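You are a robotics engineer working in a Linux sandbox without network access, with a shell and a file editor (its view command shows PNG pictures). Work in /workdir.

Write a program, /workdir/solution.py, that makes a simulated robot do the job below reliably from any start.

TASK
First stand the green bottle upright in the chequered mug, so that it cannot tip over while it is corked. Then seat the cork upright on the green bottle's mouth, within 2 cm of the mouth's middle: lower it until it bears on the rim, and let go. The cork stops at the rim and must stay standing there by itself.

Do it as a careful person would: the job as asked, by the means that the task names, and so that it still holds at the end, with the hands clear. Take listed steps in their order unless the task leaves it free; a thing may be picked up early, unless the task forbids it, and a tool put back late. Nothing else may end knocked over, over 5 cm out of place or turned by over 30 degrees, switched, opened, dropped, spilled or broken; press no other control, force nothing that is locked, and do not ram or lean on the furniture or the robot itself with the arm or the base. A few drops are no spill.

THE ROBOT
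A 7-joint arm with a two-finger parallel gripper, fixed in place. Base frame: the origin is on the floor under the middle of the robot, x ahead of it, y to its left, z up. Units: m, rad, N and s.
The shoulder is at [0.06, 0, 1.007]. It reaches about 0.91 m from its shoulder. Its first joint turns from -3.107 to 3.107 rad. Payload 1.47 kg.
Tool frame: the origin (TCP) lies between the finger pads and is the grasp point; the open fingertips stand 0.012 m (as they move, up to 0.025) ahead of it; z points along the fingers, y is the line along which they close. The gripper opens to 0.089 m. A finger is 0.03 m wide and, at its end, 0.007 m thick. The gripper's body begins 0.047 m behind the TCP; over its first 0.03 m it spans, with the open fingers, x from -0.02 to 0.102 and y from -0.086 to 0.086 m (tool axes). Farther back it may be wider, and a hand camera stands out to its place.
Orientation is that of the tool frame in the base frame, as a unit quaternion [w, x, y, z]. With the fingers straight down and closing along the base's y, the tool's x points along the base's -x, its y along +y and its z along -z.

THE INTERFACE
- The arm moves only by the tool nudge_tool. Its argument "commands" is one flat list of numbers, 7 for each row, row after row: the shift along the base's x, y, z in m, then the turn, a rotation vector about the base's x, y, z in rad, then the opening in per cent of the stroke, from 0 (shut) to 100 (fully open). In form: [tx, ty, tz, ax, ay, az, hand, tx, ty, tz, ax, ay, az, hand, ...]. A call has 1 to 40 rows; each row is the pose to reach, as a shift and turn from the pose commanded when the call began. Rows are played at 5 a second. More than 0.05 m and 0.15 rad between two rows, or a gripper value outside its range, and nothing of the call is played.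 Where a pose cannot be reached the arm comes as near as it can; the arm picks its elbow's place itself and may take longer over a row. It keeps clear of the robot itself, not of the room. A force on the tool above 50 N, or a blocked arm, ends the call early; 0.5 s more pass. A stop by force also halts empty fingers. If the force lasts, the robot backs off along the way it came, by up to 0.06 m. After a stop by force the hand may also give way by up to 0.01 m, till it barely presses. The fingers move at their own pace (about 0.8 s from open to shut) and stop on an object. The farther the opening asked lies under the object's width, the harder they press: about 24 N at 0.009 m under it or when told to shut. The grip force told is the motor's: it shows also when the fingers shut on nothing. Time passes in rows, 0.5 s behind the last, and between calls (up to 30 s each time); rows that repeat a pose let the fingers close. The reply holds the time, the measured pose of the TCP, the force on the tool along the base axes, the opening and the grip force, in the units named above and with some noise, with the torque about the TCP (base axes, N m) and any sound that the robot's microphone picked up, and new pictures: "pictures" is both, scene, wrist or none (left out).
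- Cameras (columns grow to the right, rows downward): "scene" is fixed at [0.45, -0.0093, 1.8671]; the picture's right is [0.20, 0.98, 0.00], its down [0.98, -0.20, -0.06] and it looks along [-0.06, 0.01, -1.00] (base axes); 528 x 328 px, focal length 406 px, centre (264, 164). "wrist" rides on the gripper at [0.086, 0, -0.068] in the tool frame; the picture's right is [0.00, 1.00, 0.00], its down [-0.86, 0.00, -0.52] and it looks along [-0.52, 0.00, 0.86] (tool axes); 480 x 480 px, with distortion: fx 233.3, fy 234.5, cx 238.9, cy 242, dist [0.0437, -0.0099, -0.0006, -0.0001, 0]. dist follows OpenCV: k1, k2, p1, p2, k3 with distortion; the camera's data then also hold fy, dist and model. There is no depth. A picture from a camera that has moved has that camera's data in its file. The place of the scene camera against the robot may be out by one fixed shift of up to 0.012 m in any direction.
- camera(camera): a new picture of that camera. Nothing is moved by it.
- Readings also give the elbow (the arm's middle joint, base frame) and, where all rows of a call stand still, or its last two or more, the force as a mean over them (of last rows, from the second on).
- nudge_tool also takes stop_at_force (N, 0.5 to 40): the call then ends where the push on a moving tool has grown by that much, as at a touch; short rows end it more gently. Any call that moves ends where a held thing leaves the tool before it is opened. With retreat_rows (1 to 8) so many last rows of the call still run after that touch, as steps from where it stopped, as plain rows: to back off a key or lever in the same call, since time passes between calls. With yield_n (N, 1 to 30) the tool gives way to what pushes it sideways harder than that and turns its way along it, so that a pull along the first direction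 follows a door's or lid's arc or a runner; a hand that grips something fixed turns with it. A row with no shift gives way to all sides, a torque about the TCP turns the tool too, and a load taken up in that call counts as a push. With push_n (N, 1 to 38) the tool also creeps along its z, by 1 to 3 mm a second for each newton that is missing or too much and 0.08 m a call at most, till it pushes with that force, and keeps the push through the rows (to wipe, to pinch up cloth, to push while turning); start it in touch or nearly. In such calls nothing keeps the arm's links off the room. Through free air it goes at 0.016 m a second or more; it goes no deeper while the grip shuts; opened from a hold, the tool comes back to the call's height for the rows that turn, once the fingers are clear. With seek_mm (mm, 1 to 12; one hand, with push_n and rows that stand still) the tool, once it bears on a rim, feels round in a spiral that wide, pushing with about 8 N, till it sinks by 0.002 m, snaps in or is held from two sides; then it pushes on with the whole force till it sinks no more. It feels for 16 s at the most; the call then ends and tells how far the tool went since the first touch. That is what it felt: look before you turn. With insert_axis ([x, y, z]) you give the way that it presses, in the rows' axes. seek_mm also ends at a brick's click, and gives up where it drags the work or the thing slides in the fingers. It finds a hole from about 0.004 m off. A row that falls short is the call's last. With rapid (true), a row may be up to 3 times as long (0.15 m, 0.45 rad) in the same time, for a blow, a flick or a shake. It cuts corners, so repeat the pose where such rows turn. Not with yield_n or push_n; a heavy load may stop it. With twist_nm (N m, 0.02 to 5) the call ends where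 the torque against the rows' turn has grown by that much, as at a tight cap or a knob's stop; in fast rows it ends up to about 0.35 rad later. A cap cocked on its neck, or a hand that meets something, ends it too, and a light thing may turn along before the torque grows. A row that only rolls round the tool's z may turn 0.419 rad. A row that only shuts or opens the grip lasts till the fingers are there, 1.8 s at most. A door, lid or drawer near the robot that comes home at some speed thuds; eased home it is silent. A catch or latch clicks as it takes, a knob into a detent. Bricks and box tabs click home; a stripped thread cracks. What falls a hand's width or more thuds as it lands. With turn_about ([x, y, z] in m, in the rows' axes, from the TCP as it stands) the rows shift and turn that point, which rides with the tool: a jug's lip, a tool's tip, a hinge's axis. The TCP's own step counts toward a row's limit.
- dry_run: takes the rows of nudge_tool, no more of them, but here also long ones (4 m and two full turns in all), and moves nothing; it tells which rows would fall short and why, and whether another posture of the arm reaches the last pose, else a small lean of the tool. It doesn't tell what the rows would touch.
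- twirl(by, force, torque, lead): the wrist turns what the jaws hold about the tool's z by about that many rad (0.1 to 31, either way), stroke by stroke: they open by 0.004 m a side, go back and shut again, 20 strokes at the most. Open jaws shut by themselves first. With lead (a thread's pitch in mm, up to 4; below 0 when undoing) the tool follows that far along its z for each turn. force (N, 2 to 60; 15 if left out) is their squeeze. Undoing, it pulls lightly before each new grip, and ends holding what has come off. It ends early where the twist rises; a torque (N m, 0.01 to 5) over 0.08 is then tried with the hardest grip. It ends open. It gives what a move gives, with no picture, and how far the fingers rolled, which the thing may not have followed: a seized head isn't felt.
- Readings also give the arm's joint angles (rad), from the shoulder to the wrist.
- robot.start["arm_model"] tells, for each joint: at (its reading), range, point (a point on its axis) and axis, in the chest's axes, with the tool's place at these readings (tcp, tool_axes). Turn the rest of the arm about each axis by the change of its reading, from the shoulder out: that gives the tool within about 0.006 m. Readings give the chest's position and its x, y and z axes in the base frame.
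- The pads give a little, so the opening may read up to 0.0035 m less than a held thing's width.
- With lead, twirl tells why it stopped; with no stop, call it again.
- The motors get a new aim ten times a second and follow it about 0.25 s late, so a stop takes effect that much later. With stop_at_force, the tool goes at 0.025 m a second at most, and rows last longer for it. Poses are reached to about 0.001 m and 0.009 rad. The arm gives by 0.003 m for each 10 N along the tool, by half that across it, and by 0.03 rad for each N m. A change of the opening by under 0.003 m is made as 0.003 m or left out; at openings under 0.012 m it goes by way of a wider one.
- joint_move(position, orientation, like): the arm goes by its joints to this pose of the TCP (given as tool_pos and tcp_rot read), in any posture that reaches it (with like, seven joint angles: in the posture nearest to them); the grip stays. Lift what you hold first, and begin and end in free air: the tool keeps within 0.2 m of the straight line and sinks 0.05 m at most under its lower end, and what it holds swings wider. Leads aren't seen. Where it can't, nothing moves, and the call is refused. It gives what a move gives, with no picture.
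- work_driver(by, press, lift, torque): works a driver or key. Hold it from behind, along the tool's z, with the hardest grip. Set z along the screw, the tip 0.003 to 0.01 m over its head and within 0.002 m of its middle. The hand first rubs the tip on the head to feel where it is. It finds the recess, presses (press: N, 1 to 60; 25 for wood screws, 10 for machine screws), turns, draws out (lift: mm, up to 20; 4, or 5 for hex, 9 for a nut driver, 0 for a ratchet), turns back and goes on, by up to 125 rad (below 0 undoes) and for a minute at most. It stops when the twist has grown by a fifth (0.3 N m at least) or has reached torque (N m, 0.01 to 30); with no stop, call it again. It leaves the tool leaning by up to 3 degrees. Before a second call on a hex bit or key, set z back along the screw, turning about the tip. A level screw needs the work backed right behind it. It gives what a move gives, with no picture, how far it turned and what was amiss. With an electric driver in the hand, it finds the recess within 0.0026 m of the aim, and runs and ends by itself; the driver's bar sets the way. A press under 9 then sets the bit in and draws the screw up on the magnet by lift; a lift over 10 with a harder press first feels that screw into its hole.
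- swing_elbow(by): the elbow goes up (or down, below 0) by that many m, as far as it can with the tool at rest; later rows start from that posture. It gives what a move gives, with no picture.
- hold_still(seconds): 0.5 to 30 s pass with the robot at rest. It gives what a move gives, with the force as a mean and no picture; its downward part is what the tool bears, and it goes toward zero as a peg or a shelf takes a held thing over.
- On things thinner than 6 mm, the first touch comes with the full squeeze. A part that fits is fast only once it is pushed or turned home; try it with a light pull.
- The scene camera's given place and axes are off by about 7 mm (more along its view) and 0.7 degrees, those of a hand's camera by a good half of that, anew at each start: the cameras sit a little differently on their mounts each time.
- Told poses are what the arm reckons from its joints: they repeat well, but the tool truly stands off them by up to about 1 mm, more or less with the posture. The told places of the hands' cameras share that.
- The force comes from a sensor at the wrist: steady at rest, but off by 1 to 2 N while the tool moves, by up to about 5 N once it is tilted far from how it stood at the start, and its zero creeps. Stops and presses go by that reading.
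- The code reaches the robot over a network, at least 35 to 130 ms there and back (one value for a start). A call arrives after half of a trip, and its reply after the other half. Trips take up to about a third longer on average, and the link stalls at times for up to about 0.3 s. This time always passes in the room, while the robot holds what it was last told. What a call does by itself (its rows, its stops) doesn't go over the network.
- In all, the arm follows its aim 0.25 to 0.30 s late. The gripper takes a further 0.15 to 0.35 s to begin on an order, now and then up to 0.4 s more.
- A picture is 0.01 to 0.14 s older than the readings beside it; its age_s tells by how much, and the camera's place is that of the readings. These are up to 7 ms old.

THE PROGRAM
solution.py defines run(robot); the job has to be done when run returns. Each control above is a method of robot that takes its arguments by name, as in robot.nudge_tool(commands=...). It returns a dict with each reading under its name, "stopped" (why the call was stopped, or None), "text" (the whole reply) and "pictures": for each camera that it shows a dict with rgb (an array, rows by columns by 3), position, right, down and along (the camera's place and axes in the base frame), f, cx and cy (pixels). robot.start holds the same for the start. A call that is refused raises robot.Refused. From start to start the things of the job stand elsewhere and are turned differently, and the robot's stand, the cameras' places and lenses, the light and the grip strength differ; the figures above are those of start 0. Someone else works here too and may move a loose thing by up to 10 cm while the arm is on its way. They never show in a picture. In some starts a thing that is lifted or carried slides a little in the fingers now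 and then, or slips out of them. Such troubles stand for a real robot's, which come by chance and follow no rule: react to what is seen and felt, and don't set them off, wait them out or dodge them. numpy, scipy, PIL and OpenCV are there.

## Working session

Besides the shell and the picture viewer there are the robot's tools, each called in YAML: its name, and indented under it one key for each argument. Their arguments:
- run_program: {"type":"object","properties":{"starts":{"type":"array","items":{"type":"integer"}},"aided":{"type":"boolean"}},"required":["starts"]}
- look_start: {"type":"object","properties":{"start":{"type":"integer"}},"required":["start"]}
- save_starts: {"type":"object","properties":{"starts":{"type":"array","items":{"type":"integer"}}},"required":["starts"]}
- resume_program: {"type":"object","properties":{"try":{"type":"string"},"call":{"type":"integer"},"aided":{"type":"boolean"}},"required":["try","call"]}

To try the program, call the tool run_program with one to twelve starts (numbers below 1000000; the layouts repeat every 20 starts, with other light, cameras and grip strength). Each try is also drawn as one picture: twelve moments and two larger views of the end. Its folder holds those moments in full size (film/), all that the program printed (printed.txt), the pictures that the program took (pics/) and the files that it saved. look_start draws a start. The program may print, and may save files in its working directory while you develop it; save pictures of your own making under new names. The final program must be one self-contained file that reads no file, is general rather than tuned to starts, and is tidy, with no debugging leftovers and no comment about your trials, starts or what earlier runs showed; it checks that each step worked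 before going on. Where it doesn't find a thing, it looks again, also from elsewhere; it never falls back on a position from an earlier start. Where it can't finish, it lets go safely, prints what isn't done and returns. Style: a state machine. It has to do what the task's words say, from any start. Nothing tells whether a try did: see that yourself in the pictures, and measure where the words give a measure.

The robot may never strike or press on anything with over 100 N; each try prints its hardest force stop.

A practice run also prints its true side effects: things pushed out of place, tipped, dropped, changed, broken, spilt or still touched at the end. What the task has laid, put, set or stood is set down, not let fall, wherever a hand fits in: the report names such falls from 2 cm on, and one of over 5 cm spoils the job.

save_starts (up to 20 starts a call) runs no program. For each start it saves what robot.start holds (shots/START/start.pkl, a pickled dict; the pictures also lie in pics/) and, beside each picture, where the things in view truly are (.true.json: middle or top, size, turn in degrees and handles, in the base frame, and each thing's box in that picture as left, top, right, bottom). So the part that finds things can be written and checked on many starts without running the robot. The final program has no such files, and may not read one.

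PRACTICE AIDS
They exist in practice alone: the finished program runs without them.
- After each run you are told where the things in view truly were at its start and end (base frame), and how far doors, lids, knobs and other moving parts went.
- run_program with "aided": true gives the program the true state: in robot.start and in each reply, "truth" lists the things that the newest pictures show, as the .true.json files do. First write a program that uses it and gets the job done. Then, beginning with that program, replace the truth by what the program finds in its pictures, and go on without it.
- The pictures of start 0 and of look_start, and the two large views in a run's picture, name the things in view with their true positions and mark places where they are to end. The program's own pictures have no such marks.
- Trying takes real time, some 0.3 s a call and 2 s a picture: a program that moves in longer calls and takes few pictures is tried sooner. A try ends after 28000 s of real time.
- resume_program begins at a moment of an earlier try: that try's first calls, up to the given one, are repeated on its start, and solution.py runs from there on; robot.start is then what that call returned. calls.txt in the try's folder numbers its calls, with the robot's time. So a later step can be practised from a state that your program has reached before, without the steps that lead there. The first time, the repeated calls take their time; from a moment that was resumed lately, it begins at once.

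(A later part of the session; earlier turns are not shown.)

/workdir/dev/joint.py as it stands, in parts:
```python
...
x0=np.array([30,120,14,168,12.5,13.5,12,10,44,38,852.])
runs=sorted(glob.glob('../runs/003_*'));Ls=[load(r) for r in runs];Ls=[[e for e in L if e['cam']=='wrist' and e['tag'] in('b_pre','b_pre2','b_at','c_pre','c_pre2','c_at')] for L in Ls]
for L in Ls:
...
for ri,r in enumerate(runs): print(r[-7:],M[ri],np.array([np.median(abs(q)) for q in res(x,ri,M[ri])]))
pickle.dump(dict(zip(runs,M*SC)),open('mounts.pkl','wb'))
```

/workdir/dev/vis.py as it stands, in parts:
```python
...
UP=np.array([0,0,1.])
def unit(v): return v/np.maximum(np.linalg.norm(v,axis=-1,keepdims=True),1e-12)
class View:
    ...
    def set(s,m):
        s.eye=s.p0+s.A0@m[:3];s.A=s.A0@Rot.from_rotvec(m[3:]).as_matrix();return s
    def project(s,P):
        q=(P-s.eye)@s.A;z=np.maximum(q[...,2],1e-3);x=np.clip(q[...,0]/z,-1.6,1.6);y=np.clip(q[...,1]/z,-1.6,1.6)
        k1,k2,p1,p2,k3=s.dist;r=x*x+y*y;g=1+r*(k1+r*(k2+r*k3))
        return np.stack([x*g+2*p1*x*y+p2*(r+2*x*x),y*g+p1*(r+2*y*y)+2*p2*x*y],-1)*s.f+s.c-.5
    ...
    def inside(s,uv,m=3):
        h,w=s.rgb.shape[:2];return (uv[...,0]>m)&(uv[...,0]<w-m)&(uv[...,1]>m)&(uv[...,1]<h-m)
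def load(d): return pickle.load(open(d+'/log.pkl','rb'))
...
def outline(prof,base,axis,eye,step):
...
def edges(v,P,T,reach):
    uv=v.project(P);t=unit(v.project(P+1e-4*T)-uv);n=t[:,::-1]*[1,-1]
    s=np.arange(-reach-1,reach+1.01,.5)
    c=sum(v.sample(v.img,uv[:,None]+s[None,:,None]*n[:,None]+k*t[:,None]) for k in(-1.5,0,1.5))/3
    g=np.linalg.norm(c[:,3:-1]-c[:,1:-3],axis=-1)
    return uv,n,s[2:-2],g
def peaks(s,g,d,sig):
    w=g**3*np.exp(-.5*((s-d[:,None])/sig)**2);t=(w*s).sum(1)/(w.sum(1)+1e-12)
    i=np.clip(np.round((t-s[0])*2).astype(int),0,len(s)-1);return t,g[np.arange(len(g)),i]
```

View /workdir/dev/z.png

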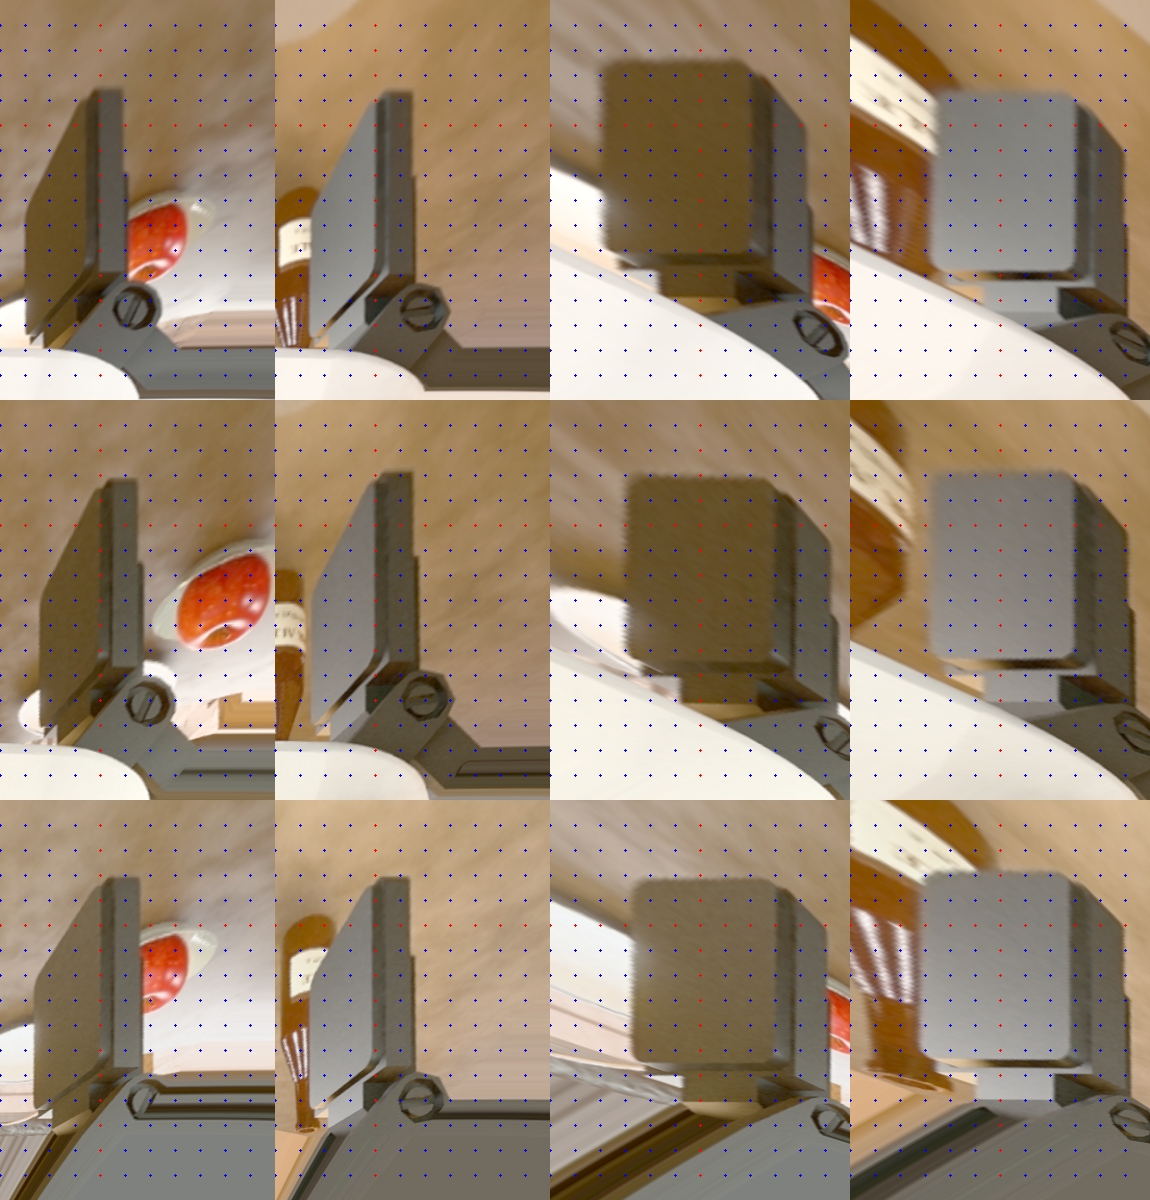

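```bash
cd /workdir/dev; cat > joint2.py <<'E'
from vis import *
from scipy.optimize import least_squares
np.set_printoptions(precision=2,suppress=True,linewidth=190)
def shapes(x):
    x=x/1000
    return np.array([[x[0],0],[x[0],x[1]],[x[2],x[3]],[x[4],.214],[x[5],.216],[x[5],.225]]),np.array([[x[6],0],[x[7],.03]]),x[8:]
def fingers(F,w):
    xo,yo,zt,xi,zp,yo2=F;P=[];T=[]
    for sg in(1,-1):
        for a,b,n in(((xo,yo,zt-.002),(xo,yo,-.004),8),((xo,yo2,-.010),(xo,yo2,-.024),8),((xo,.003,zt),(xo,.0065,zt),6),((.011,0,zp),(-.011,0,zp),8),((xi,0,.006),(xi,0,-.022),10)):
            a=(np.array(a)+[0,w/2,0])*[1,sg,1];b=(np.array(b)+[0,w/2,0])*[1,sg,1];P.append(np.linspace(a,b,n));T.append(np.tile(unit(b-a),(n,1)))
    return np.vstack(P),np.vstack(T)
x0=np.array([29.2,120,13.5,170,11.5,13.2,12,10, 15,7.5,10,-14.5,10,8]);NX=len(x0)
runs=sorted(glob.glob('../runs/003_*'));Ls=[load(r) for r in runs];Ls=[[e for e in L if e['cam']=='wrist' and e['tag'] in('start','mug','home','b_pre','b_pre2','b_at','c_high','c_pre','c_pre2','c_at')] for L in Ls]
for L in Ls:
    for e in L: e['v']=View(e['pic'])
M0=pickle.load(open('mounts.pkl','rb'));M=np.array([M0[r] for r in runs])*1000;x=x0.copy();SC=.001
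rng=np.random.default_rng(0)
for it in range(3):
    B,C,F=shapes(x);obs=[]
    for ri,L in enumerate(Ls):
        for e in L:
            v=e['v'].set(M[ri]*SC);T_=e['truth']
            if e['tag'] in('mug','home','start'):
                P,T=fingers(F,.0887);P=e['p']+P@e['R'].T;T=T@e['R'].T;fn=lambda S,e=e:e['p']+fingers(S[2],.0887)[0]@e['R'].T
            elif e['tag'][0]=='b':
                P,T,f=outline(B,np.r_[T_['b']['centre'][:2],.75],UP,v.eye,.004);fn=lambda S,f=f:f(S[0])
            else:
                if e['tag']=='c_pre2' and T_['c']['centre']!=L[-1]['truth']['c']['centre']: continue
                P,T,f=outline(C,np.r_[T_['c']['centre'][:2],.75],UP,v.eye,.002);fn=lambda S,f=f:f(S[1])
            uv,n,s,g=edges(v,P,T,14 if it==0 else 7);ok=v.inside(uv)&(uv[:,1]<410)
            J=np.stack([((v.project(P+1e-3*a)-uv)*n).sum(1) for a in np.eye(3)],1)
            D=rng.normal(size=(5000,3))*(2 if it==0 else .9);d=D@J.T;sat=g/(g+.1)
            sc=(sat[np.arange(len(g)),np.clip(np.round((d-s[0])*2).astype(int),0,len(s)-1)]*ok).sum(1);d=d[sc.argmax()]
            for sig in(1.2,1,1): d,st=peaks(s,g,d,sig)
            obs.append((ri,v,fn,uv+n*d[:,None],n,ok*st/(st+.1),e['tag']))
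    def res(x,ri,m):
        S=shapes(x);return [((v.set(m*SC).project(fn(S))-t)*n).sum(1)*w for r,v,fn,t,n,w,_ in obs if r==ri]
    def allres(z):
        return np.concatenate([np.concatenate(res(z[:NX],ri,z[NX+6*ri:NX+6+6*ri])) for ri in range(len(runs))]+[(z[NX:].reshape(-1,6)/[3,3,5,5,5,5]).ravel()*2,z[NX:].reshape(-1,6).mean(0),(z[:NX]-x0)])
    r=least_squares(allres,np.r_[x,M.ravel()],loss='soft_l1',f_scale=.4,max_nfev=8);x=r.x[:NX];M=r.x[NX:].reshape(-1,6)
    print(x,np.median(abs(r.fun)))
for ri,r in enumerate(runs): print(r[-7:],M[ri],np.array([np.median(abs(q)) for q in res(x,ri,M[ri])]))
pickle.dump(dict(zip(runs,M*SC)),open('mounts2.pkl','wb'))
E
time python3 joint2.py
```

```text
[ 29.   120.58  13.37 170.15  11.34  13.1   11.78   9.85  12.79   8.83  12.49 -15.    10.74   9.8 ] 0.3302026875709827
[ 28.92 120.71  13.33 170.22  11.32  13.09  11.76   9.82   9.9   10.84  15.7  -15.22  10.96  11.82] 0.3299265396062354
[ 28.9  120.72  13.33 170.25  11.29  13.08  11.75   9.82   9.84  10.91  15.4  -15.32  11.06  11.8 ] 0.33326271188533996
_start0 [ 0.34  4.24  6.71  4.82  1.81 10.95] [1.   0.42 0.37 0.31 0.28 0.33 0.09 0.76 0.97 1.26]
_start1 [ 1.18 -1.87  7.98  9.23  3.97 -3.58] [0.51 0.29 0.33 0.25 0.43 0.55 0.2  0.22 0.41 0.6 ]
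start10 [ 1.52 -0.63  0.45  3.09 -2.12 -0.96] [0.49 0.34 0.22 0.33 0.31 0.5  0.31 0.17 0.13 0.2 ]
start11 [ 0.13  3.73  6.02 -1.65 -0.46 -6.57] [0.51 0.45 0.58 0.21 0.31 0.34 0.23 0.3  0.44 0.24 0.23]
_start2 [0.11 1.4  3.02 4.58 5.37 3.17] [0.47 0.36 0.18 0.34 0.29 0.54]
_start3 [ 0.6  -2.35 -3.2   2.1   0.72 -5.56] [0.35 0.29 0.35 0.4  0.44 0.4  0.18 0.14 0.22 0.26]
_start4 [ 1.32  2.18 -3.93  5.07  1.26 -8.16] [0.26 0.34 0.28 0.55 0.53 0.75 0.15 0.21 0.3  0.45]
_start5 [ 1.64  1.04 -6.12  1.3   1.62 -1.85] [0.56 0.5  0.32 0.3  0.48 0.5  0.14 0.12 0.35 0.23]
_start6 [-0.91  1.14  5.87  2.63 -5.14 -3.95] [0.19 0.31 0.25 0.23 0.36 0.36 0.28 0.14 0.26 0.22]
_start7 [  1.56   7.44  -5.48  -2.9  -11.9   19.51] [0.72 0.74 0.67 0.33 0.34 0.73 1.03 0.15 0.55 0.64]
_start8 [-0.96  1.55 -7.86 -0.22  5.25 -5.54] [0.2  0.22 0.48 0.33 0.35 0.49 0.37 0.17 0.34 0.21]
_start9 [-4.26  1.4   3.44 -0.46  1.47 -9.15] [0.21 0.8  0.48 0.4  0.49 0.64 0.15 0.16 0.23 0.31]
real	0m37.150s
user	0m42.467s
sys	0m0.583s
```

```bash
cd /workdir/dev; cat > ba.py <<'E'
from vis import *
from scipy.optimize import least_squares
import itertools,sys
np.set_printoptions(precision=2,suppress=True,linewidth=190)
sift=cv2.SIFT_create(contrastThreshold=.01)
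def feats(v):
    g=cv2.createCLAHE(2,(4,4)).apply(cv2.cvtColor(v.rgb,cv2.COLOR_RGB2GRAY));m=np.zeros(g.shape,np.uint8);m[:275]=1;m[:400,165:315]=1
    k,d=sift.detectAndCompute(g,m);uv=np.array([x.pt for x in k])+.25
    K=np.array([[v.f[0],0,v.c[0]],[0,v.f[1],v.c[1]],[0,0,1]])
    return cv2.undistortPoints(uv[:,None],K,v.dist)[:,0],d
def epi(va,vb,a,b,z):
    va.set(z[:6]/1000);vb.set(z[:6]/1000)
    ra=unit(np.c_[a*(1+z[6]/1000),np.ones(len(a))])@va.A.T;rb=unit(np.c_[b*(1+z[6]/1000),np.ones(len(a))])@vb.A.T
    t=unit(vb.eye-va.eye);na=np.cross(t,ra);nb=np.cross(t,rb)
    return (na*rb).sum(1)/np.sqrt((na**2).sum(1)+(nb**2).sum(1))*233
M2=pickle.load(open('mounts2.pkl','rb'));out={}
for r in sorted(M2):
    L=[e for e in load(r) if e['cam']=='wrist' and e['tag'] in('start','home','mug','b_pre','b_pre2','b_back','b_top','c_high','c_pre','c_back','c_over')]
    V=[View(e['pic']) for e in L];F=[feats(v) for v in V];prs=[]
    for i,j in itertools.combinations(range(len(V)),2):
        if np.linalg.norm(V[i].p0-V[j].p0)<.03: continue
        mm=[a for a,b in cv2.BFMatcher().knnMatch(F[i][1],F[j][1],2) if a.distance<.75*b.distance]
        if len(mm)<8: continue
        a=F[i][0][[m.queryIdx for m in mm]];b=F[j][0][[m.trainIdx for m in mm]];ok=abs(epi(V[i],V[j],a,b,np.zeros(7)))<5
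        if ok.sum()>6: prs.append((V[i],V[j],a[ok],b[ok]))
    f=lambda z:np.concatenate([epi(*p,z) for p in prs]+[z/[4,4,5,7,7,7,10]])
    s=least_squares(f,np.zeros(7),loss='cauchy',f_scale=.4)
    print(r[-7:],len(s.fun),s.x,round(np.median(abs(s.fun)),2),M2[r]*1000);out[r]=s.x[:6]/1000
pickle.dump(out,open('mounts3.pkl','wb'))
E
time python3 ba.py
```

```text
_start0 2863 [-3.13  5.07  5.03 -4.49  8.64  1.94 -0.54] 0.19 [ 0.34  4.24  6.71  4.82  1.81 10.95]
_start1 1920 [ 1.5  -2.43  6.74  5.26  3.99  1.99  2.04] 0.23 [ 1.18 -1.87  7.98  9.23  3.97 -3.58]
start10 1356 [ 1.43 -0.67 -1.65 -1.04 -4.48 -0.33 -0.19] 0.26 [ 1.52 -0.63  0.45  3.09 -2.12 -0.96]
start11 2151 [-0.13  0.75  3.07 -6.98 -3.2  -2.15 -5.88] 0.22 [ 0.13  3.73  6.02 -1.65 -0.46 -6.57]
_start2 480 [-0.63  0.35  6.17  0.64  3.46  7.02  2.46] 0.26 [0.11 1.4  3.02 4.58 5.37 3.17]
_start3 1769 [ 1.25 -3.04 -3.62 -1.35 -2.19 -3.37 -0.25] 0.22 [ 0.6  -2.35 -3.2   2.1   0.72 -5.56]
_start4 1989 [ 0.33  2.28 -4.92  4.25 -0.56 -6.78  0.13] 0.22 [ 1.32  2.18 -3.93  5.07  1.26 -8.16]
_start5 2611 [ 1.69  1.72 -4.46 -1.46  2.8  -1.65  3.64] 0.2 [ 1.64  1.04 -6.12  1.3   1.62 -1.85]
_start6 1464 [ 0.38 -0.7   5.16 -3.44 -7.45 -4.59 -0.59] 0.24 [-0.91  1.14  5.87  2.63 -5.14 -3.95]
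_start7 2850 [-2.53  4.67 -6.61 -0.69 -3.64  0.38 -4.01] 0.2 [  1.56   7.44  -5.48  -2.9  -11.9   19.51]
_start8 2398 [-0.1   0.95 -9.57 -4.01  6.08 -3.21 -1.28] 0.2 [-0.96  1.55 -7.86 -0.22  5.25 -5.54]
_start9 1556 [-3.09  2.05  2.82  0.86 -5.31 -2.59  0.55] 0.27 [-4.26  1.4   3.44 -0.46  1.47 -9.15]
real	0m21.962s
user	0m39.712s
sys	0m0.708s
```

```bash
cd /workdir/dev; sed -i "s/open('mounts.pkl','rb')/open('mounts3.pkl','rb')/; s/(2 if it==0 else .9)/(1.2 if it==0 else .5)/; s/(z\[:NX\]-x0)\]/(z[:NX]-x0),(z[8:9]-15)*30]/" joint2.py; time python3 joint2.py
```

```text
[ 28.98 120.14  13.48 170.09  11.4   13.11  11.74   9.83  14.92   7.63  10.29 -14.44  10.4    8.63] 0.35742913561905887
[ 28.92 120.72  13.35 170.13  11.34  13.09  11.78   9.83  15.17   7.02   9.9  -15.12  10.86   7.96] 0.33548991778789766
[ 28.92 120.73  13.34 170.18  11.33  13.09  11.78   9.83  15.02   7.13  10.05 -15.12  10.88   8.08] 0.333981612058674
_start0 [ 0.84  4.01  6.21  3.6  -1.56 13.84] [0.93 0.57 0.43 0.33 0.27 0.43 0.08 0.82 0.94 1.15]
_start1 [ 1.36 -1.99  7.7   8.5   2.75 -2.32] [0.56 0.22 0.29 0.25 0.44 0.52 0.18 0.22 0.4  0.57]
start10 [ 1.56 -0.61  0.27  3.06 -2.45 -0.39] [0.4  0.29 0.19 0.33 0.33 0.49 0.33 0.16 0.13 0.27]
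start11 [ 0.35  3.4   5.6  -3.32 -1.89 -5.33] [0.38 0.37 0.43 0.22 0.31 0.39 0.24 0.27 0.52 0.29 0.24]
_start2 [0.23 1.22 2.73 3.59 4.54 3.65] [0.43 0.32 0.12 0.33 0.3  0.52]
_start3 [ 0.7  -2.26 -3.27  2.48  0.07 -4.78] [0.3  0.31 0.35 0.37 0.41 0.4  0.2  0.16 0.25 0.32]
_start4 [ 1.34  2.01 -3.98  4.44  1.1  -7.86] [0.23 0.29 0.33 0.57 0.54 0.76 0.12 0.19 0.3  0.42]
_start5 [ 1.78  1.   -6.12  1.21  0.67 -0.62] [0.51 0.35 0.45 0.31 0.46 0.52 0.15 0.14 0.37 0.26]
_start6 [-0.97  0.99  5.55  1.73 -4.61 -4.35] [0.15 0.32 0.26 0.22 0.34 0.39 0.29 0.13 0.25 0.29]
_start7 [ 0.3   6.96 -5.41 -4.31 -4.44 12.97] [0.73 0.87 0.83 0.32 0.35 0.72 0.95 0.17 0.74 0.94]
_start8 [-0.75  1.55 -7.86 -0.16  4.08 -4.62] [0.16 0.18 0.37 0.32 0.36 0.51 0.38 0.18 0.34 0.21]
_start9 [ -4.74   1.27   3.2   -1.22   4.79 -12.88] [0.32 0.86 0.43 0.47 0.52 0.6  0.21 0.19 0.2  0.31]
real	0m29.412s
user	0m34.339s
sys	0m0.503s
```

```bash
cd /workdir/dev; python3 - <<'E'
from vis import *
src=open('joint2.py').read();exec(src[src.index('def fingers'):src.index('x0=')])
M=pickle.load(open('mounts3.pkl','rb'));rows=[]
C=np.array([[.012,0],[.01,.03]]);F=np.array([15,7.1,10.05,-15.1,10.9,8.1])/1000
for s in(0,7):
    r=f'../runs/003_start{s}';L=load(r);ims=[]
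    for tag in('c_pre','c_at','mug','mug2'):
        e=[e for e in L if e['tag']==tag.replace('mug2','mug')][0];v=View(e['pic'],M[r])
        print(tag,np.round(e['R'].T@(v.p0-e['p']),4),np.round(e['R'].T@v.A0[:,0],4))
        if tag[0]=='c': P=outline(C,np.r_[e['truth']['c']['centre'][:2],.75],UP,v.eye,.002)[0]
        else: P=fingers(F,.0887)[0];P=P[:40] if tag=='mug' else P[40:];P=e['p']+P@e['R'].T
        uv=v.project(P);c=uv.mean(0).astype(int)-60
        a=cv2.resize(v.rgb[c[1]:c[1]+120,c[0]:c[0]+120,::-1],None,fx=3,fy=3,interpolation=cv2.INTER_CUBIC);a=((a/255.)**.6*255).astype(np.uint8)
        for q in (uv-c)*3+1: cv2.circle(a,tuple(np.round(q).astype(int)),1,(255,0,0),-1)
        ims.append(a)
    rows.append(np.hstack(ims))
cv2.imwrite('z.png',np.vstack(rows))
E
```

```text
c_pre [ 0.0859 -0.0002 -0.0679] [-0.e+00  1.e+00  2.e-04]
c_at [ 0.0862 -0.0006 -0.0683] [ 1.4e-03  1.0e+00 -7.0e-04]
mug [ 0.0863  0.0001 -0.0684] [-3.e-04  1.e+00  6.e-04]
mug2 [ 0.0863  0.0001 -0.0684] [-3.e-04  1.e+00  6.e-04]
c_pre [ 0.0881 -0.     -0.067 ] [-8.e-04  1.e+00 -2.e-04]
c_at [ 0.0876  0.0002 -0.0669] [-0.0013  1.     -0.0014]
mug [ 0.0874 -0.0001 -0.0675] [ 7.0e-04  1.0e+00 -1.4e-03]
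mug2 [ 0.0874 -0.0001 -0.0675] [ 7.0e-04  1.0e+00 -1.4e-03]
```

View /workdir/dev/z.png

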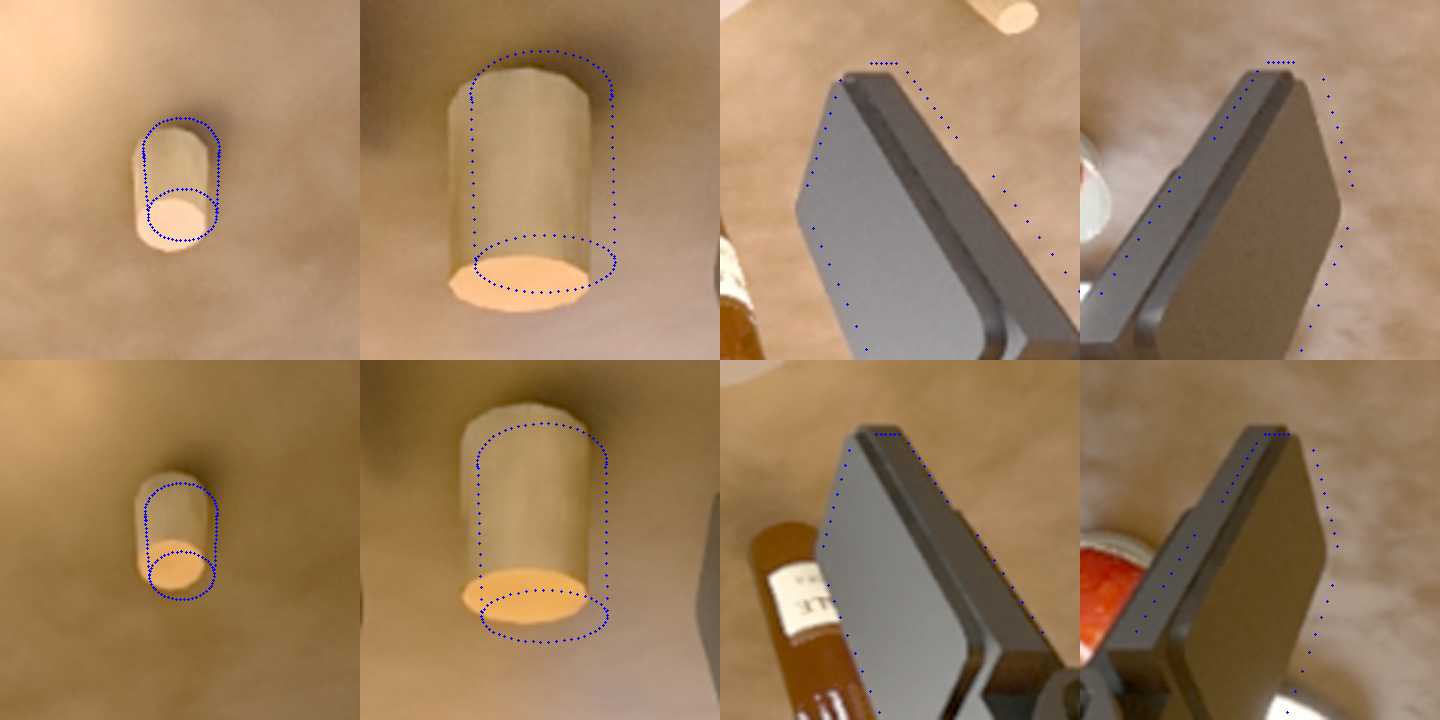

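```bash
cd /workdir/dev; cat > p1_vision.py <<'E'
"""Stand the green bottle in the chequered mug, then seat the cork on its mouth.

Things are found by laying their outlines on the edges in the pictures. The job is a state
machine (class Job): every state checks its own result and names the state that follows.
"""
from dataclasses import dataclass

import cv2
import numpy as np
from scipy.ndimage import maximum_filter
from scipy.spatial.transform import Rotation

UP = np.array([0.0, 0.0, 1.0])
SHOULDER = np.array([0.06, 0.0, 1.007])
TABLE_Z = 0.75
MUG_FLOOR = 0.007       # the inside floor of the mug, over its foot
PAD_HALF = 0.015        # half the width of a finger
OPEN_WIDTH = 0.0887


# ---------------------------------------------------------------- geometry

def unit(v):
    return v / np.maximum(np.linalg.norm(v, axis=-1, keepdims=True), 1e-12)


def level(angle):
    """The horizontal unit vector with this heading."""
    return np.stack([np.cos(angle), np.sin(angle), np.zeros_like(angle)], axis=-1)


def heading_of(v):
    return float(np.arctan2(v[1], v[0]))


def apart(a, b):
    """Horizontal distance."""
    return np.linalg.norm((a - b)[..., :2], axis=-1)


class Shape:
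    """A solid of revolution, given as (radius, height) pairs in mm from its foot up."""

    def __init__(self, name, profile, spacing, creases=False, bore=None):
        self.name = name
        self.radii, self.heights = np.array(profile, float).T / 1000
        self.radius, self.height = self.radii.max(), self.heights[-1]
        self.spacing = spacing      # between the points of its outline
        self.creases = creases      # the edges of its end faces show against its side
        self.bore = bore            # inner radius of an open top

    def radius_at(self, height):
        return np.interp(height, self.heights, self.radii)


BOTTLE = Shape("green bottle", [(29.2, 0), (29.2, 120.5), (13.4, 170), (11.4, 214), (13.1, 216),
                                (13.1, 225)], 0.004)
MUG = Shape("chequered mug", [(41, 0), (43.3, 99)], 0.005, bore=0.0387)
CORK = Shape("cork", [(11.8, 0), (9.8, 30)], 0.002, creases=True)


@dataclass
class Thing:
    """A shape at a place: the middle of its foot, and its axis from foot to top."""
    shape: Shape
    foot: np.ndarray
    axis: np.ndarray
    score: float = 0.0      # the share of its outline that lies on edges

    def at(self, height):
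        return self.foot + height * self.axis

    @property
    def top(self):
        return self.at(self.shape.height)

    @property
    def middle(self):
        return self.at(self.shape.height / 2)

    @property
    def lean(self):
        return float(np.arccos(np.clip(self.axis[2], -1, 1)))

    def moved(self, turn, shift, pivot=0.0):
        return Thing(self.shape, pivot + turn @ (self.foot - pivot) + shift, turn @ self.axis,
                     self.score)

    def offset(self, other):
        return max(np.linalg.norm(self.foot - other.foot), np.linalg.norm(self.top - other.top))

    def covers(self, eye, points, grow=0.0, behind=False):
        """Which sight lines from the eye cut the solid before the points (or also behind them)."""
        rays = points - eye
        reach = np.linalg.norm(rays, axis=-1, keepdims=True)
        rays = rays / reach
        span = np.hypot(self.shape.height / 2, self.shape.radius) + abs(grow)
        depth = (rays @ (self.middle - eye))[:, None] + np.linspace(-span, span, 90)
        inner = eye - self.foot + depth[..., None] * rays[:, None]
        height = inner @ self.axis
        radius = np.linalg.norm(inner - height[..., None] * self.axis, axis=-1)
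        cut = ((radius < self.shape.radius_at(height) + grow)
               & (height > -grow) & (height < self.shape.height + grow))
        return (cut & (behind | (depth < reach))).any(axis=1)

    def outline(self, eye):
        """Points and tangents of the edges that show from the eye."""
        shape = self.shape
        eye_height = (eye - self.foot) @ self.axis
        radial = eye - self.at(eye_height)
        near = unit(radial)
        side = np.cross(self.axis, near)

        def outward(angle):
            return np.multiply.outer(np.cos(angle), near) + np.multiply.outer(np.sin(angle), side)

        def circle(radius, height):
            out = outward(np.arange(0, 2 * np.pi, 0.75 * shape.spacing / radius))
            return self.at(height) + radius * out, np.cross(self.axis, out), out

        parts = []
        for r0, r1, h0, h1 in zip(shape.radii, shape.radii[1:], shape.heights, shape.heights[1:]):
            slope = (r1 - r0) / (h1 - h0)
            graze = (r0 + slope * (eye_height - h0)) / max(np.linalg.norm(radial), 1e-6)
            if abs(graze) < 1:
                rise = np.arange(shape.spacing / 2, h1 - h0, shape.spacing)[:, None]
                for out in outward(np.arccos(graze) * np.array([1, -1])):
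                    way = self.axis + slope * out
                    parts.append((self.at(h0) + r0 * out + rise * way, unit(way) + 0 * rise))
        parts += [circle(shape.radii[end], shape.heights[end])[:2] for end in (0, -1)]
        points, tangents = (np.vstack(part) for part in zip(*parts))
        shown = ~self.covers(eye, points, grow=-0.0004, behind=not shape.creases)
        points, tangents = points[shown], tangents[shown]
        if shape.bore:
            ring, along, out = circle(shape.bore, shape.height)
            facing = ((eye - ring) * out).sum(axis=1) > 0
            points, tangents = np.vstack([points, ring[facing]]), np.vstack([tangents, along[facing]])
        return points, tangents


@dataclass
class Hand:
    """The tool's place, its axes (as columns) and its opening."""
    position: np.ndarray
    axes: np.ndarray
    width: float

    def to_tool(self, thing):
        return thing.moved(self.axes.T, -self.axes.T @ self.position)

    def to_base(self, thing):
        return thing.moved(self.axes, self.position)

    def covers(self, eye, points):
        """Which points show on or close beside the fingers or the gripper's body."""
        eye = (eye - self.position) @ self.axes
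        rays = (points - self.position) @ self.axes - eye
        tip = 0.013 + 0.013 * np.sqrt(max(0.0, 1 - self.width / OPEN_WIDTH))
        hidden = np.zeros(points.shape[:-1], bool)
        for x in np.linspace(-PAD_HALF, PAD_HALF, 5):
            cross = eye + rays * ((x - eye[0]) / np.minimum(rays[..., :1], -1e-9))
            beside, ahead = np.abs(cross[..., 1]) - self.width / 2, cross[..., 2]
            hidden |= (beside > -0.0015) & (beside < 0.011) & (ahead < tip)
        return hidden | (ahead < -0.04) | ((beside > 0) & (ahead < tip - 0.036))

    def finger_edges(self):
        """Points and tangents of the wide open fingers' outline, as the hand camera sees it."""
        lines = [((15, 7.1, 8), (15, 7.1, -4)), ((15, 8.1, -10), (15, 8.1, -24)),
                 ((15, 3, 10), (15, 6.5, 10)), ((11, 0, 10.9), (-11, 0, 10.9)),
                 ((-15, 0, 6), (-15, 0, -22))]
        points, tangents = [], []
        for line in np.array(lines) / 1000 + [0, OPEN_WIDTH / 2, 0]:
            for start, end in (line, line * [1, -1, 1]):
                points.append(np.linspace(start, end, 8))
                tangents.append(np.tile(unit(end - start), (8, 1)))
        return self.position + np.vstack(points) @ self.axes.T, np.vstack(tangents) @ self.axes.T


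# ---------------------------------------------------------------- pictures

class View:
    """A picture with its camera; mount is the camera's error (shift, turn) in its own axes."""

    def __init__(self, picture, hand=None, mount=np.zeros(6)):
        axes = np.column_stack([picture["right"], picture["down"], picture["along"]])
        axes = Rotation.from_matrix(axes).as_matrix()
        self.eye = np.asarray(picture["position"], float) + axes @ mount[:3]
        self.axes = axes @ Rotation.from_rotvec(mount[3:]).as_matrix()
        self.focal = np.array([picture["f"], picture.get("fy", picture["f"])])
        self.centre = np.array([picture["cx"], picture["cy"]]) - 0.5
        self.distortion = picture.get("dist", np.zeros(5))
        self.hand = hand
        self.colour = cv2.GaussianBlur(np.log(picture["rgb"].astype(np.float32) + 25), (0, 0), 0.7)

    def project(self, points):
        local = (points - self.eye) @ self.axes
        x, y = (np.clip(local[..., k] / np.maximum(local[..., 2], 1e-3), -1.6, 1.6) for k in (0, 1))
        k1, k2, p1, p2, k3 = self.distortion
        rr = x * x + y * y
        gain = 1 + rr * (k1 + rr * (k2 + rr * k3))
        bent = [x * gain + 2 * p1 * x * y + p2 * (rr + 2 * x * x),
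                y * gain + 2 * p2 * x * y + p1 * (rr + 2 * y * y)]
        return np.stack(bent, axis=-1) * self.focal + self.centre

    def shows(self, points, screens=()):
        """Which points lie in the picture and are hidden neither by the hand nor by the screens."""
        pixels = self.project(points)
        shown = ((pixels > 3) & (pixels < np.array(self.colour.shape[1::-1]) - 4)).all(axis=-1)
        if self.hand:
            shown &= ~self.hand.covers(self.eye, points)
        for screen in screens:
            shown &= ~screen.covers(self.eye, points, grow=0.002)
        return shown

    def sample(self, image, pixels):
        return cv2.remap(image, pixels.astype(np.float32), None, cv2.INTER_LINEAR,
                         borderMode=cv2.BORDER_REPLICATE)

    def read(self, image, points):
        """The image's values where the points show."""
        pixels = self.project(points)
        return self.sample(image, pixels) if points.ndim == 3 else self.sample(image, pixels[None])[0]

    def greenness(self):
        red, green, blue = np.moveaxis(self.colour, -1, 0)
        return np.clip((green - np.maximum(red, blue) + 0.06) / 0.12, 0, 1)

    def chequering(self):
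        """High where white and orange alternate closely."""
        warmth = self.colour[..., 0] - self.colour[..., 2]
        ripple = np.abs(warmth - cv2.GaussianBlur(warmth, (0, 0), 4))
        return cv2.GaussianBlur(np.minimum(ripple, 0.2), (0, 0), 2)


def align(curves, pivot, freedom):
    """The small rigid motion that lays curves best on the edges in their pictures.

    curves: (view, points, tangents) each. freedom: one row (shift, turn about the pivot) for each
    way to move, as long as the motion expected. Gives the motion and the share of points on edges.
    """
    steps = np.arange(-24, 24.1, 0.5)
    slopes, strengths = [], []
    for view, points, tangents in curves:
        pixels = view.project(points)
        along = unit(view.project(points + 1e-4 * tangents) - pixels)
        across = along[:, ::-1] * [1, -1]
        moves = freedom[:, None, :3] + np.cross(freedom[:, None, 3:], points - pivot)
        slopes.append(((view.project(points + 0.01 * moves) - pixels) * across).sum(-1).T * 100)
        line = pixels[:, None] + steps[:, None] * across[:, None]
        colour = sum(view.sample(view.colour, line + k * along[:, None]) for k in (-1.5, 0, 1.5)) / 3
        strengths.append(2 * np.linalg.norm(np.gradient(colour, axis=1), axis=-1))
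    slope, strength = np.vstack(slopes), np.vstack(strengths)
    merit = strength / (strength + 0.06)
    rows = np.arange(len(slope))

    def pick(table, offsets):
        return table[rows, np.clip(np.rint((offsets - steps[0]) * 2).astype(int), 0, len(steps) - 1)]

    def worth(tries):
        return pick(merit, tries @ slope.T).sum(axis=1) - 0.5 * (tries ** 2).sum(axis=1)

    tries = np.random.default_rng(0).normal(size=(600 * len(freedom), len(freedom)))
    tries[0] = 0
    tries = tries[np.argsort(-worth(tries))[:12]]
    for blur in (2.0, 1.5, 1.0, 1.0, 1.0):
        offsets = tries @ slope.T
        pull = strength ** 3 * np.exp(-0.5 * ((steps - offsets[..., None]) / blur) ** 2) + 1e-30
        edges = (pull * steps).sum(axis=-1) / pull.sum(axis=-1)
        weight = 2 * pick(merit, edges) ** 2 / (1 + ((edges - offsets) / blur) ** 2)
        normal = np.einsum("tn,ni,nj->tij", weight, slope, slope) + np.eye(len(freedom))
        tries = np.linalg.solve(normal, ((weight * edges) @ slope)[..., None])[..., 0]
    best = tries[np.argmax(worth(tries))]
    offsets = slope @ best
    on = np.max([pick(strength, offsets + k) for k in (-1, -0.5, 0, 0.5, 1)], axis=0)
    off = np.min([pick(strength, offsets + k) for k in (-3.5, 3.5)], axis=0)
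    return best @ freedom, float(np.mean((on > 0.03) & (on > 2 * off)))


def measure_mount(picture, hand):
    """The hand camera's mounting error, from where the open fingers show, and how well they fit."""
    mount, spread = np.zeros(6), np.array([0.004, 0.004, 0.006, 0.005, 0.005, 0.005])
    for share in (1.0, 0.4, 0.2):
        view = View(picture, hand, mount)
        axes = np.kron(np.eye(2), view.axes)
        motion, score = align([(view, *hand.finger_edges())], view.eye, (axes * spread * share).T)
        mount = mount - motion @ axes
    return mount, score


def freedom_of(slide, rise=0.0, tip=0.0, spin=0.0):
    """Rows for align: slide along the table, rise, tip over and spin about the vertical."""
    sizes = np.array([slide, slide, rise, tip, tip, spin])
    return np.diag(sizes)[sizes > 0]


def fit(views, thing, freedom, screens=(), pivot=None):
    """The thing, moved within its freedom to where the views show it; score 0 if they don't."""
    pivot = thing.middle if pivot is None else pivot
    for share in (1.0, 0.3):
        curves = []
        for view in views:
            points, tangents = thing.outline(view.eye)
            shown = view.shows(points, screens)
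            if shown.sum() >= max(12, 0.15 * len(points)):
                curves.append((view, points[shown], tangents[shown]))
        if not curves:
            return Thing(thing.shape, thing.foot, thing.axis)
        motion, score = align(curves, pivot, freedom * share)
        thing = thing.moved(Rotation.from_rotvec(motion[3:]).as_matrix(), motion[:3], pivot)
        thing.score = score
    return thing
E
cat > t1.py <<'E'
from p1_vision import *
import pickle,glob,time,sys
np.set_printoptions(precision=1,suppress=True,linewidth=190)
def load(d):
    L=pickle.load(open(d+'/log.pkl','rb'))
    for e in L: e['hand']=Hand(e['p'],e['R'],e['w']) if e['cam']=='wrist' else None
    return L
def truth(e,k):
    t=e['truth'][k]
    if k=='m': return Thing(MUG,np.r_[t['top'][:2],.752],UP)
    S={'b':BOTTLE,'c':CORK}[k];return Thing(S,np.array(t['centre'])-UP*S.height/2,UP)
def mount_of(L): return np.median([measure_mount(e['pic'],e['hand'])[0] for e in L[1:4]],axis=0)
if __name__=='__main__':
    from collections import defaultdict
    E=defaultdict(list);rng=np.random.default_rng(1)
    for r in sorted(glob.glob('../runs/003_*')):
        L=load(r);ms=[measure_mount(e['pic'],e['hand']) for e in L[1:4]];m=mount_of(L)
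        print(r[-7:],m*1000,np.ptp([x[0] for x in ms],axis=0)*1000,[round(x[1],2) for x in ms])
        for e in L:
            if e['cam']!='wrist':continue
            v=View(e['pic'],e['hand'],m);tag=e['tag'];jobs=[]
            b,mu,c=(truth(e,k) for k in 'bmc')
            if tag in('home','mug'): jobs.append((mu,freedom_of(.004),()))
            if tag in('b_over','b_half','b_in','b_back','c_over'): jobs.append((mu,freedom_of(.004),(b,)))
            if tag in('b_pre','b_pre2','b_at'): jobs.append((b,freedom_of(.004),()))
            if tag in('b_lift','b_near','b_over'): jobs.append((b,freedom_of(.002,.004,.02),()))
            if tag in('b_back','b_top','c_over','c_near','c_back'): jobs.append((b,freedom_of(.004),(mu,c)))
            if tag in('home','mug','c_high','c_pre','c_pre2','c_at','c_back'): jobs.append((c,freedom_of(.004),()))
            if tag in('c_lift','c_over','c_near'): jobs.append((c,freedom_of(.0015,.003,.04),()))
            for t,fr,sc in jobs:
                d=rng.normal(size=len(fr))@fr*.7;g=t.moved(Rotation.from_rotvec(d[3:]).as_matrix(),d[:3],t.middle)
                f=fit([v],g,fr,sc);ax=np.c_[unit(e['R'][:,0]*[-1,-1,0]),e['R'][:,1],UP]
                E[t.shape.name[-6:],tag].append(np.r_[(f.foot-t.foot)@ax*1000,np.degrees(f.lean),f.score*100])
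    for k in sorted(E):
        a=np.array(E[k]);print(k,'mean',a.mean(0),'sd',a.std(0)[:3],'max',abs(a).max(0)[:4],'minscore',a[:,4].min().round())
E
time python3 t1.py
```

```text
_start0 [-0.4  3.7  5.8 -7.1  1.2  2. ] [0.4 0.3 0.4 1.  1.1 1.6] [1.0, 1.0, 1.0]
_start1 [ 1.7 -2.7  8.1  0.8  3.   2.1] [0.5 0.2 0.5 1.6 2.  1. ] [1.0, 1.0, 1.0]
start10 [ 1.1 -0.5  0.   1.5  0.9 -1.2] [0.2 0.2 0.4 1.3 1.  2.3] [1.0, 1.0, 1.0]
start11 [ 0.6  3.2  5.6 -6.1 -0.2 -1.4] [0.4 0.6 0.4 1.  1.8 2.6] [1.0, 1.0, 1.0]
_start2 [ 0.6  0.9  3.1 -0.8  2.3  5.3] [0.7 0.5 0.3 0.4 2.2 1.6] [1.0, 0.99, 1.0]
_start3 [ 0.8 -1.7 -3.6  4.9  0.4 -3.7] [0.2 0.2 0.2 0.8 1.1 0.7] [1.0, 0.99, 1.0]
_start4 [ 1.1  1.7 -3.6  3.6  3.4 -8. ] [0.7 0.  0.3 1.8 4.4 1.3] [1.0, 0.99, 1.0]
_start5 [ 1.3  1.2 -6.1  3.2  4.6 -2. ] [0.9 0.3 0.2 1.1 2.2 0.9] [1.0, 1.0, 0.99]
_start6 [-1.3  0.9  5.5 -2.1 -1.6 -5.3] [0.3 0.4 0.4 4.4 1.5 2.9] [1.0, 0.99, 1.0]
_start7 [-1.3  6.7 -5.  -1.4 -1.6 -0.2] [0.4 0.6 0.5 0.1 2.5 1.7] [1.0, 1.0, 1.0]
_start8 [-0.2  1.9 -8.   2.8  1.2 -1.9] [0.4 0.1 0.1 0.7 0.3 0.7] [1.0, 1.0, 0.99]
_start9 [-2.7  0.7  3.7 -1.2 -6.3 -3.4] [0.5 0.3 0.4 0.4 1.1 2.5] [1.0, 1.0, 1.0]
('bottle', 'b_at') mean [ 0.7  0.1  0.   0.  89.5] sd [0.8 0.7 0. ] max [2.1 1.7 0.  0. ] minscore 80.0
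('bottle', 'b_back') mean [ 0.9 -0.1  0.   0.  98.6] sd [1.4 0.8 0. ] max [3.7 1.8 0.  0. ] minscore 96.0
('bottle', 'b_lift') mean [ 1.4  0.6  0.2  0.9 93.4] sd [1.  1.4 0.6] max [2.9 2.9 1.1 1.4] minscore 85.0
('bottle', 'b_near') mean [-0.2 -0.3 -0.4  0.9 93.8] sd [2.6 2.3 1.8] max [7.2 7.2 5.4 4.4] minscore 87.0
('bottle', 'b_over') mean [ 0.9  0.1  0.5  0.8 95.9] sd [1.4 0.9 1.3] max [3.2 2.  3.1 1.6] minscore 92.0
('bottle', 'b_pre') mean [ 1.5  0.1  0.   0.  97.4] sd [1.2 0.8 0. ] max [4.  2.1 0.  0. ] minscore 90.0
('bottle', 'b_pre2') mean [ 1.1  0.1  0.   0.  95.2] sd [1.7 0.7 0. ] max [3.5 1.8 0.  0. ] minscore 83.0
('bottle', 'b_top') mean [ 0.5 -0.1  0.   0.  99.4] sd [1.1 0.7 0. ] max [2.5 1.7 0.  0. ] minscore 97.0
('bottle', 'c_back') mean [ 1.  -0.   0.   0.  99.7] sd [1.1 0.7 0. ] max [4.  1.4 0.  0. ] minscore 98.0
('bottle', 'c_near') mean [ 0.9 -0.2  0.   0.  99.4] sd [0.8 0.6 0. ] max [3.  1.5 0.  0. ] minscore 97.0
('bottle', 'c_over') mean [ 1.1 -0.1  0.   0.  99.5] sd [0.9 0.7 0. ] max [3.3 1.4 0.  0. ] minscore 97.0
('cork', 'c_at') mean [ 0.1 -0.1  0.   0.  98.9] sd [1.4 0.8 0. ] max [2.9 1.7 0.  0. ] minscore 98.0
('cork', 'c_back') mean [ 0.2  0.1  0.   0.  98. ] sd [0.9 0.7 0. ] max [2.1 1.3 0.  0. ] minscore 91.0
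('cork', 'c_high') mean [ 0.3 -0.   0.   0.  98.2] sd [1.3 1.  0. ] max [3.4 2.5 0.  0. ] minscore 93.0
('cork', 'c_lift') mean [ 0.9  0.  -0.8  0.9 99.2] sd [0.6 0.9 0.8] max [2.1 1.8 2.1 2. ] minscore 97.0
('cork', 'c_near') mean [ 0.6 -0.1 -0.3  1.  99.1] sd [0.5 0.9 0.8] max [1.2 2.2 1.6 2.6] minscore 97.0
('cork', 'c_over') mean [ 1.  -0.1 -0.3  0.8 98.8] sd [0.4 0.8 0.8] max [1.5 1.9 2.1 2. ] minscore 95.0
('cork', 'c_pre') mean [ 0.4 -0.1  0.   0.  99.5] sd [1.2 1.  0. ] max [2.9 2.2 0.  0. ] minscore 97.0
('cork', 'c_pre2') mean [ 1.2 -0.7  0.   0.  94. ] sd [2.8 2.4 0. ] max [9.9 8.9 0.  0. ] minscore 16.0
('cork', 'home') mean [ 0.1 -0.3  0.   0.  99.5] sd [2.3 2.  0. ] max [5.4 3.9 0.  0. ] minscore 94.0
('cork', 'mug') mean [ 0.2 -0.5  0.   0.  99.9] sd [1.6 1.7 0. ] max [4.  3.2 0.  0. ] minscore 99.0
('ed mug', 'b_back') mean [-0.1 -1.1  0.   0.  92.1] sd [1.1 0.9 0. ] max [1.8 3.  0.  0. ] minscore 82.0
('ed mug', 'b_half') mean [-0.6 -0.6  0.   0.  93.1] sd [0.8 0.8 0. ] max [1.8 2.3 0.  0. ] minscore 82.0
('ed mug', 'b_in') mean [-0.3 -0.7  0.   0.  85.4] sd [0.7 0.7 0. ] max [1.4 2.1 0.  0. ] minscore 75.0
('ed mug', 'b_over') mean [-0.7 -0.3  0.   0.  77.8] sd [1.6 1.3 0. ] max [3.  2.8 0.  0. ] minscore 0.0
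('ed mug', 'c_over') mean [-0.8 -0.7  0.   0.  97.7] sd [0.9 0.8 0. ] max [2.1 2.4 0.  0. ] minscore 91.0
('ed mug', 'home') mean [ 1.2 -1.3  0.   0.  96.4] sd [1.9 1.4 0. ] max [5.6 4.8 0.  0. ] minscore 93.0
('ed mug', 'mug') mean [-0.2 -0.6  0.   0.  97.7] sd [0.8 0.8 0. ] max [1.6 2.5 0.  0. ] minscore 96.0
real	0m8.968s
user	0m13.767s
sys	0m0.357s
```

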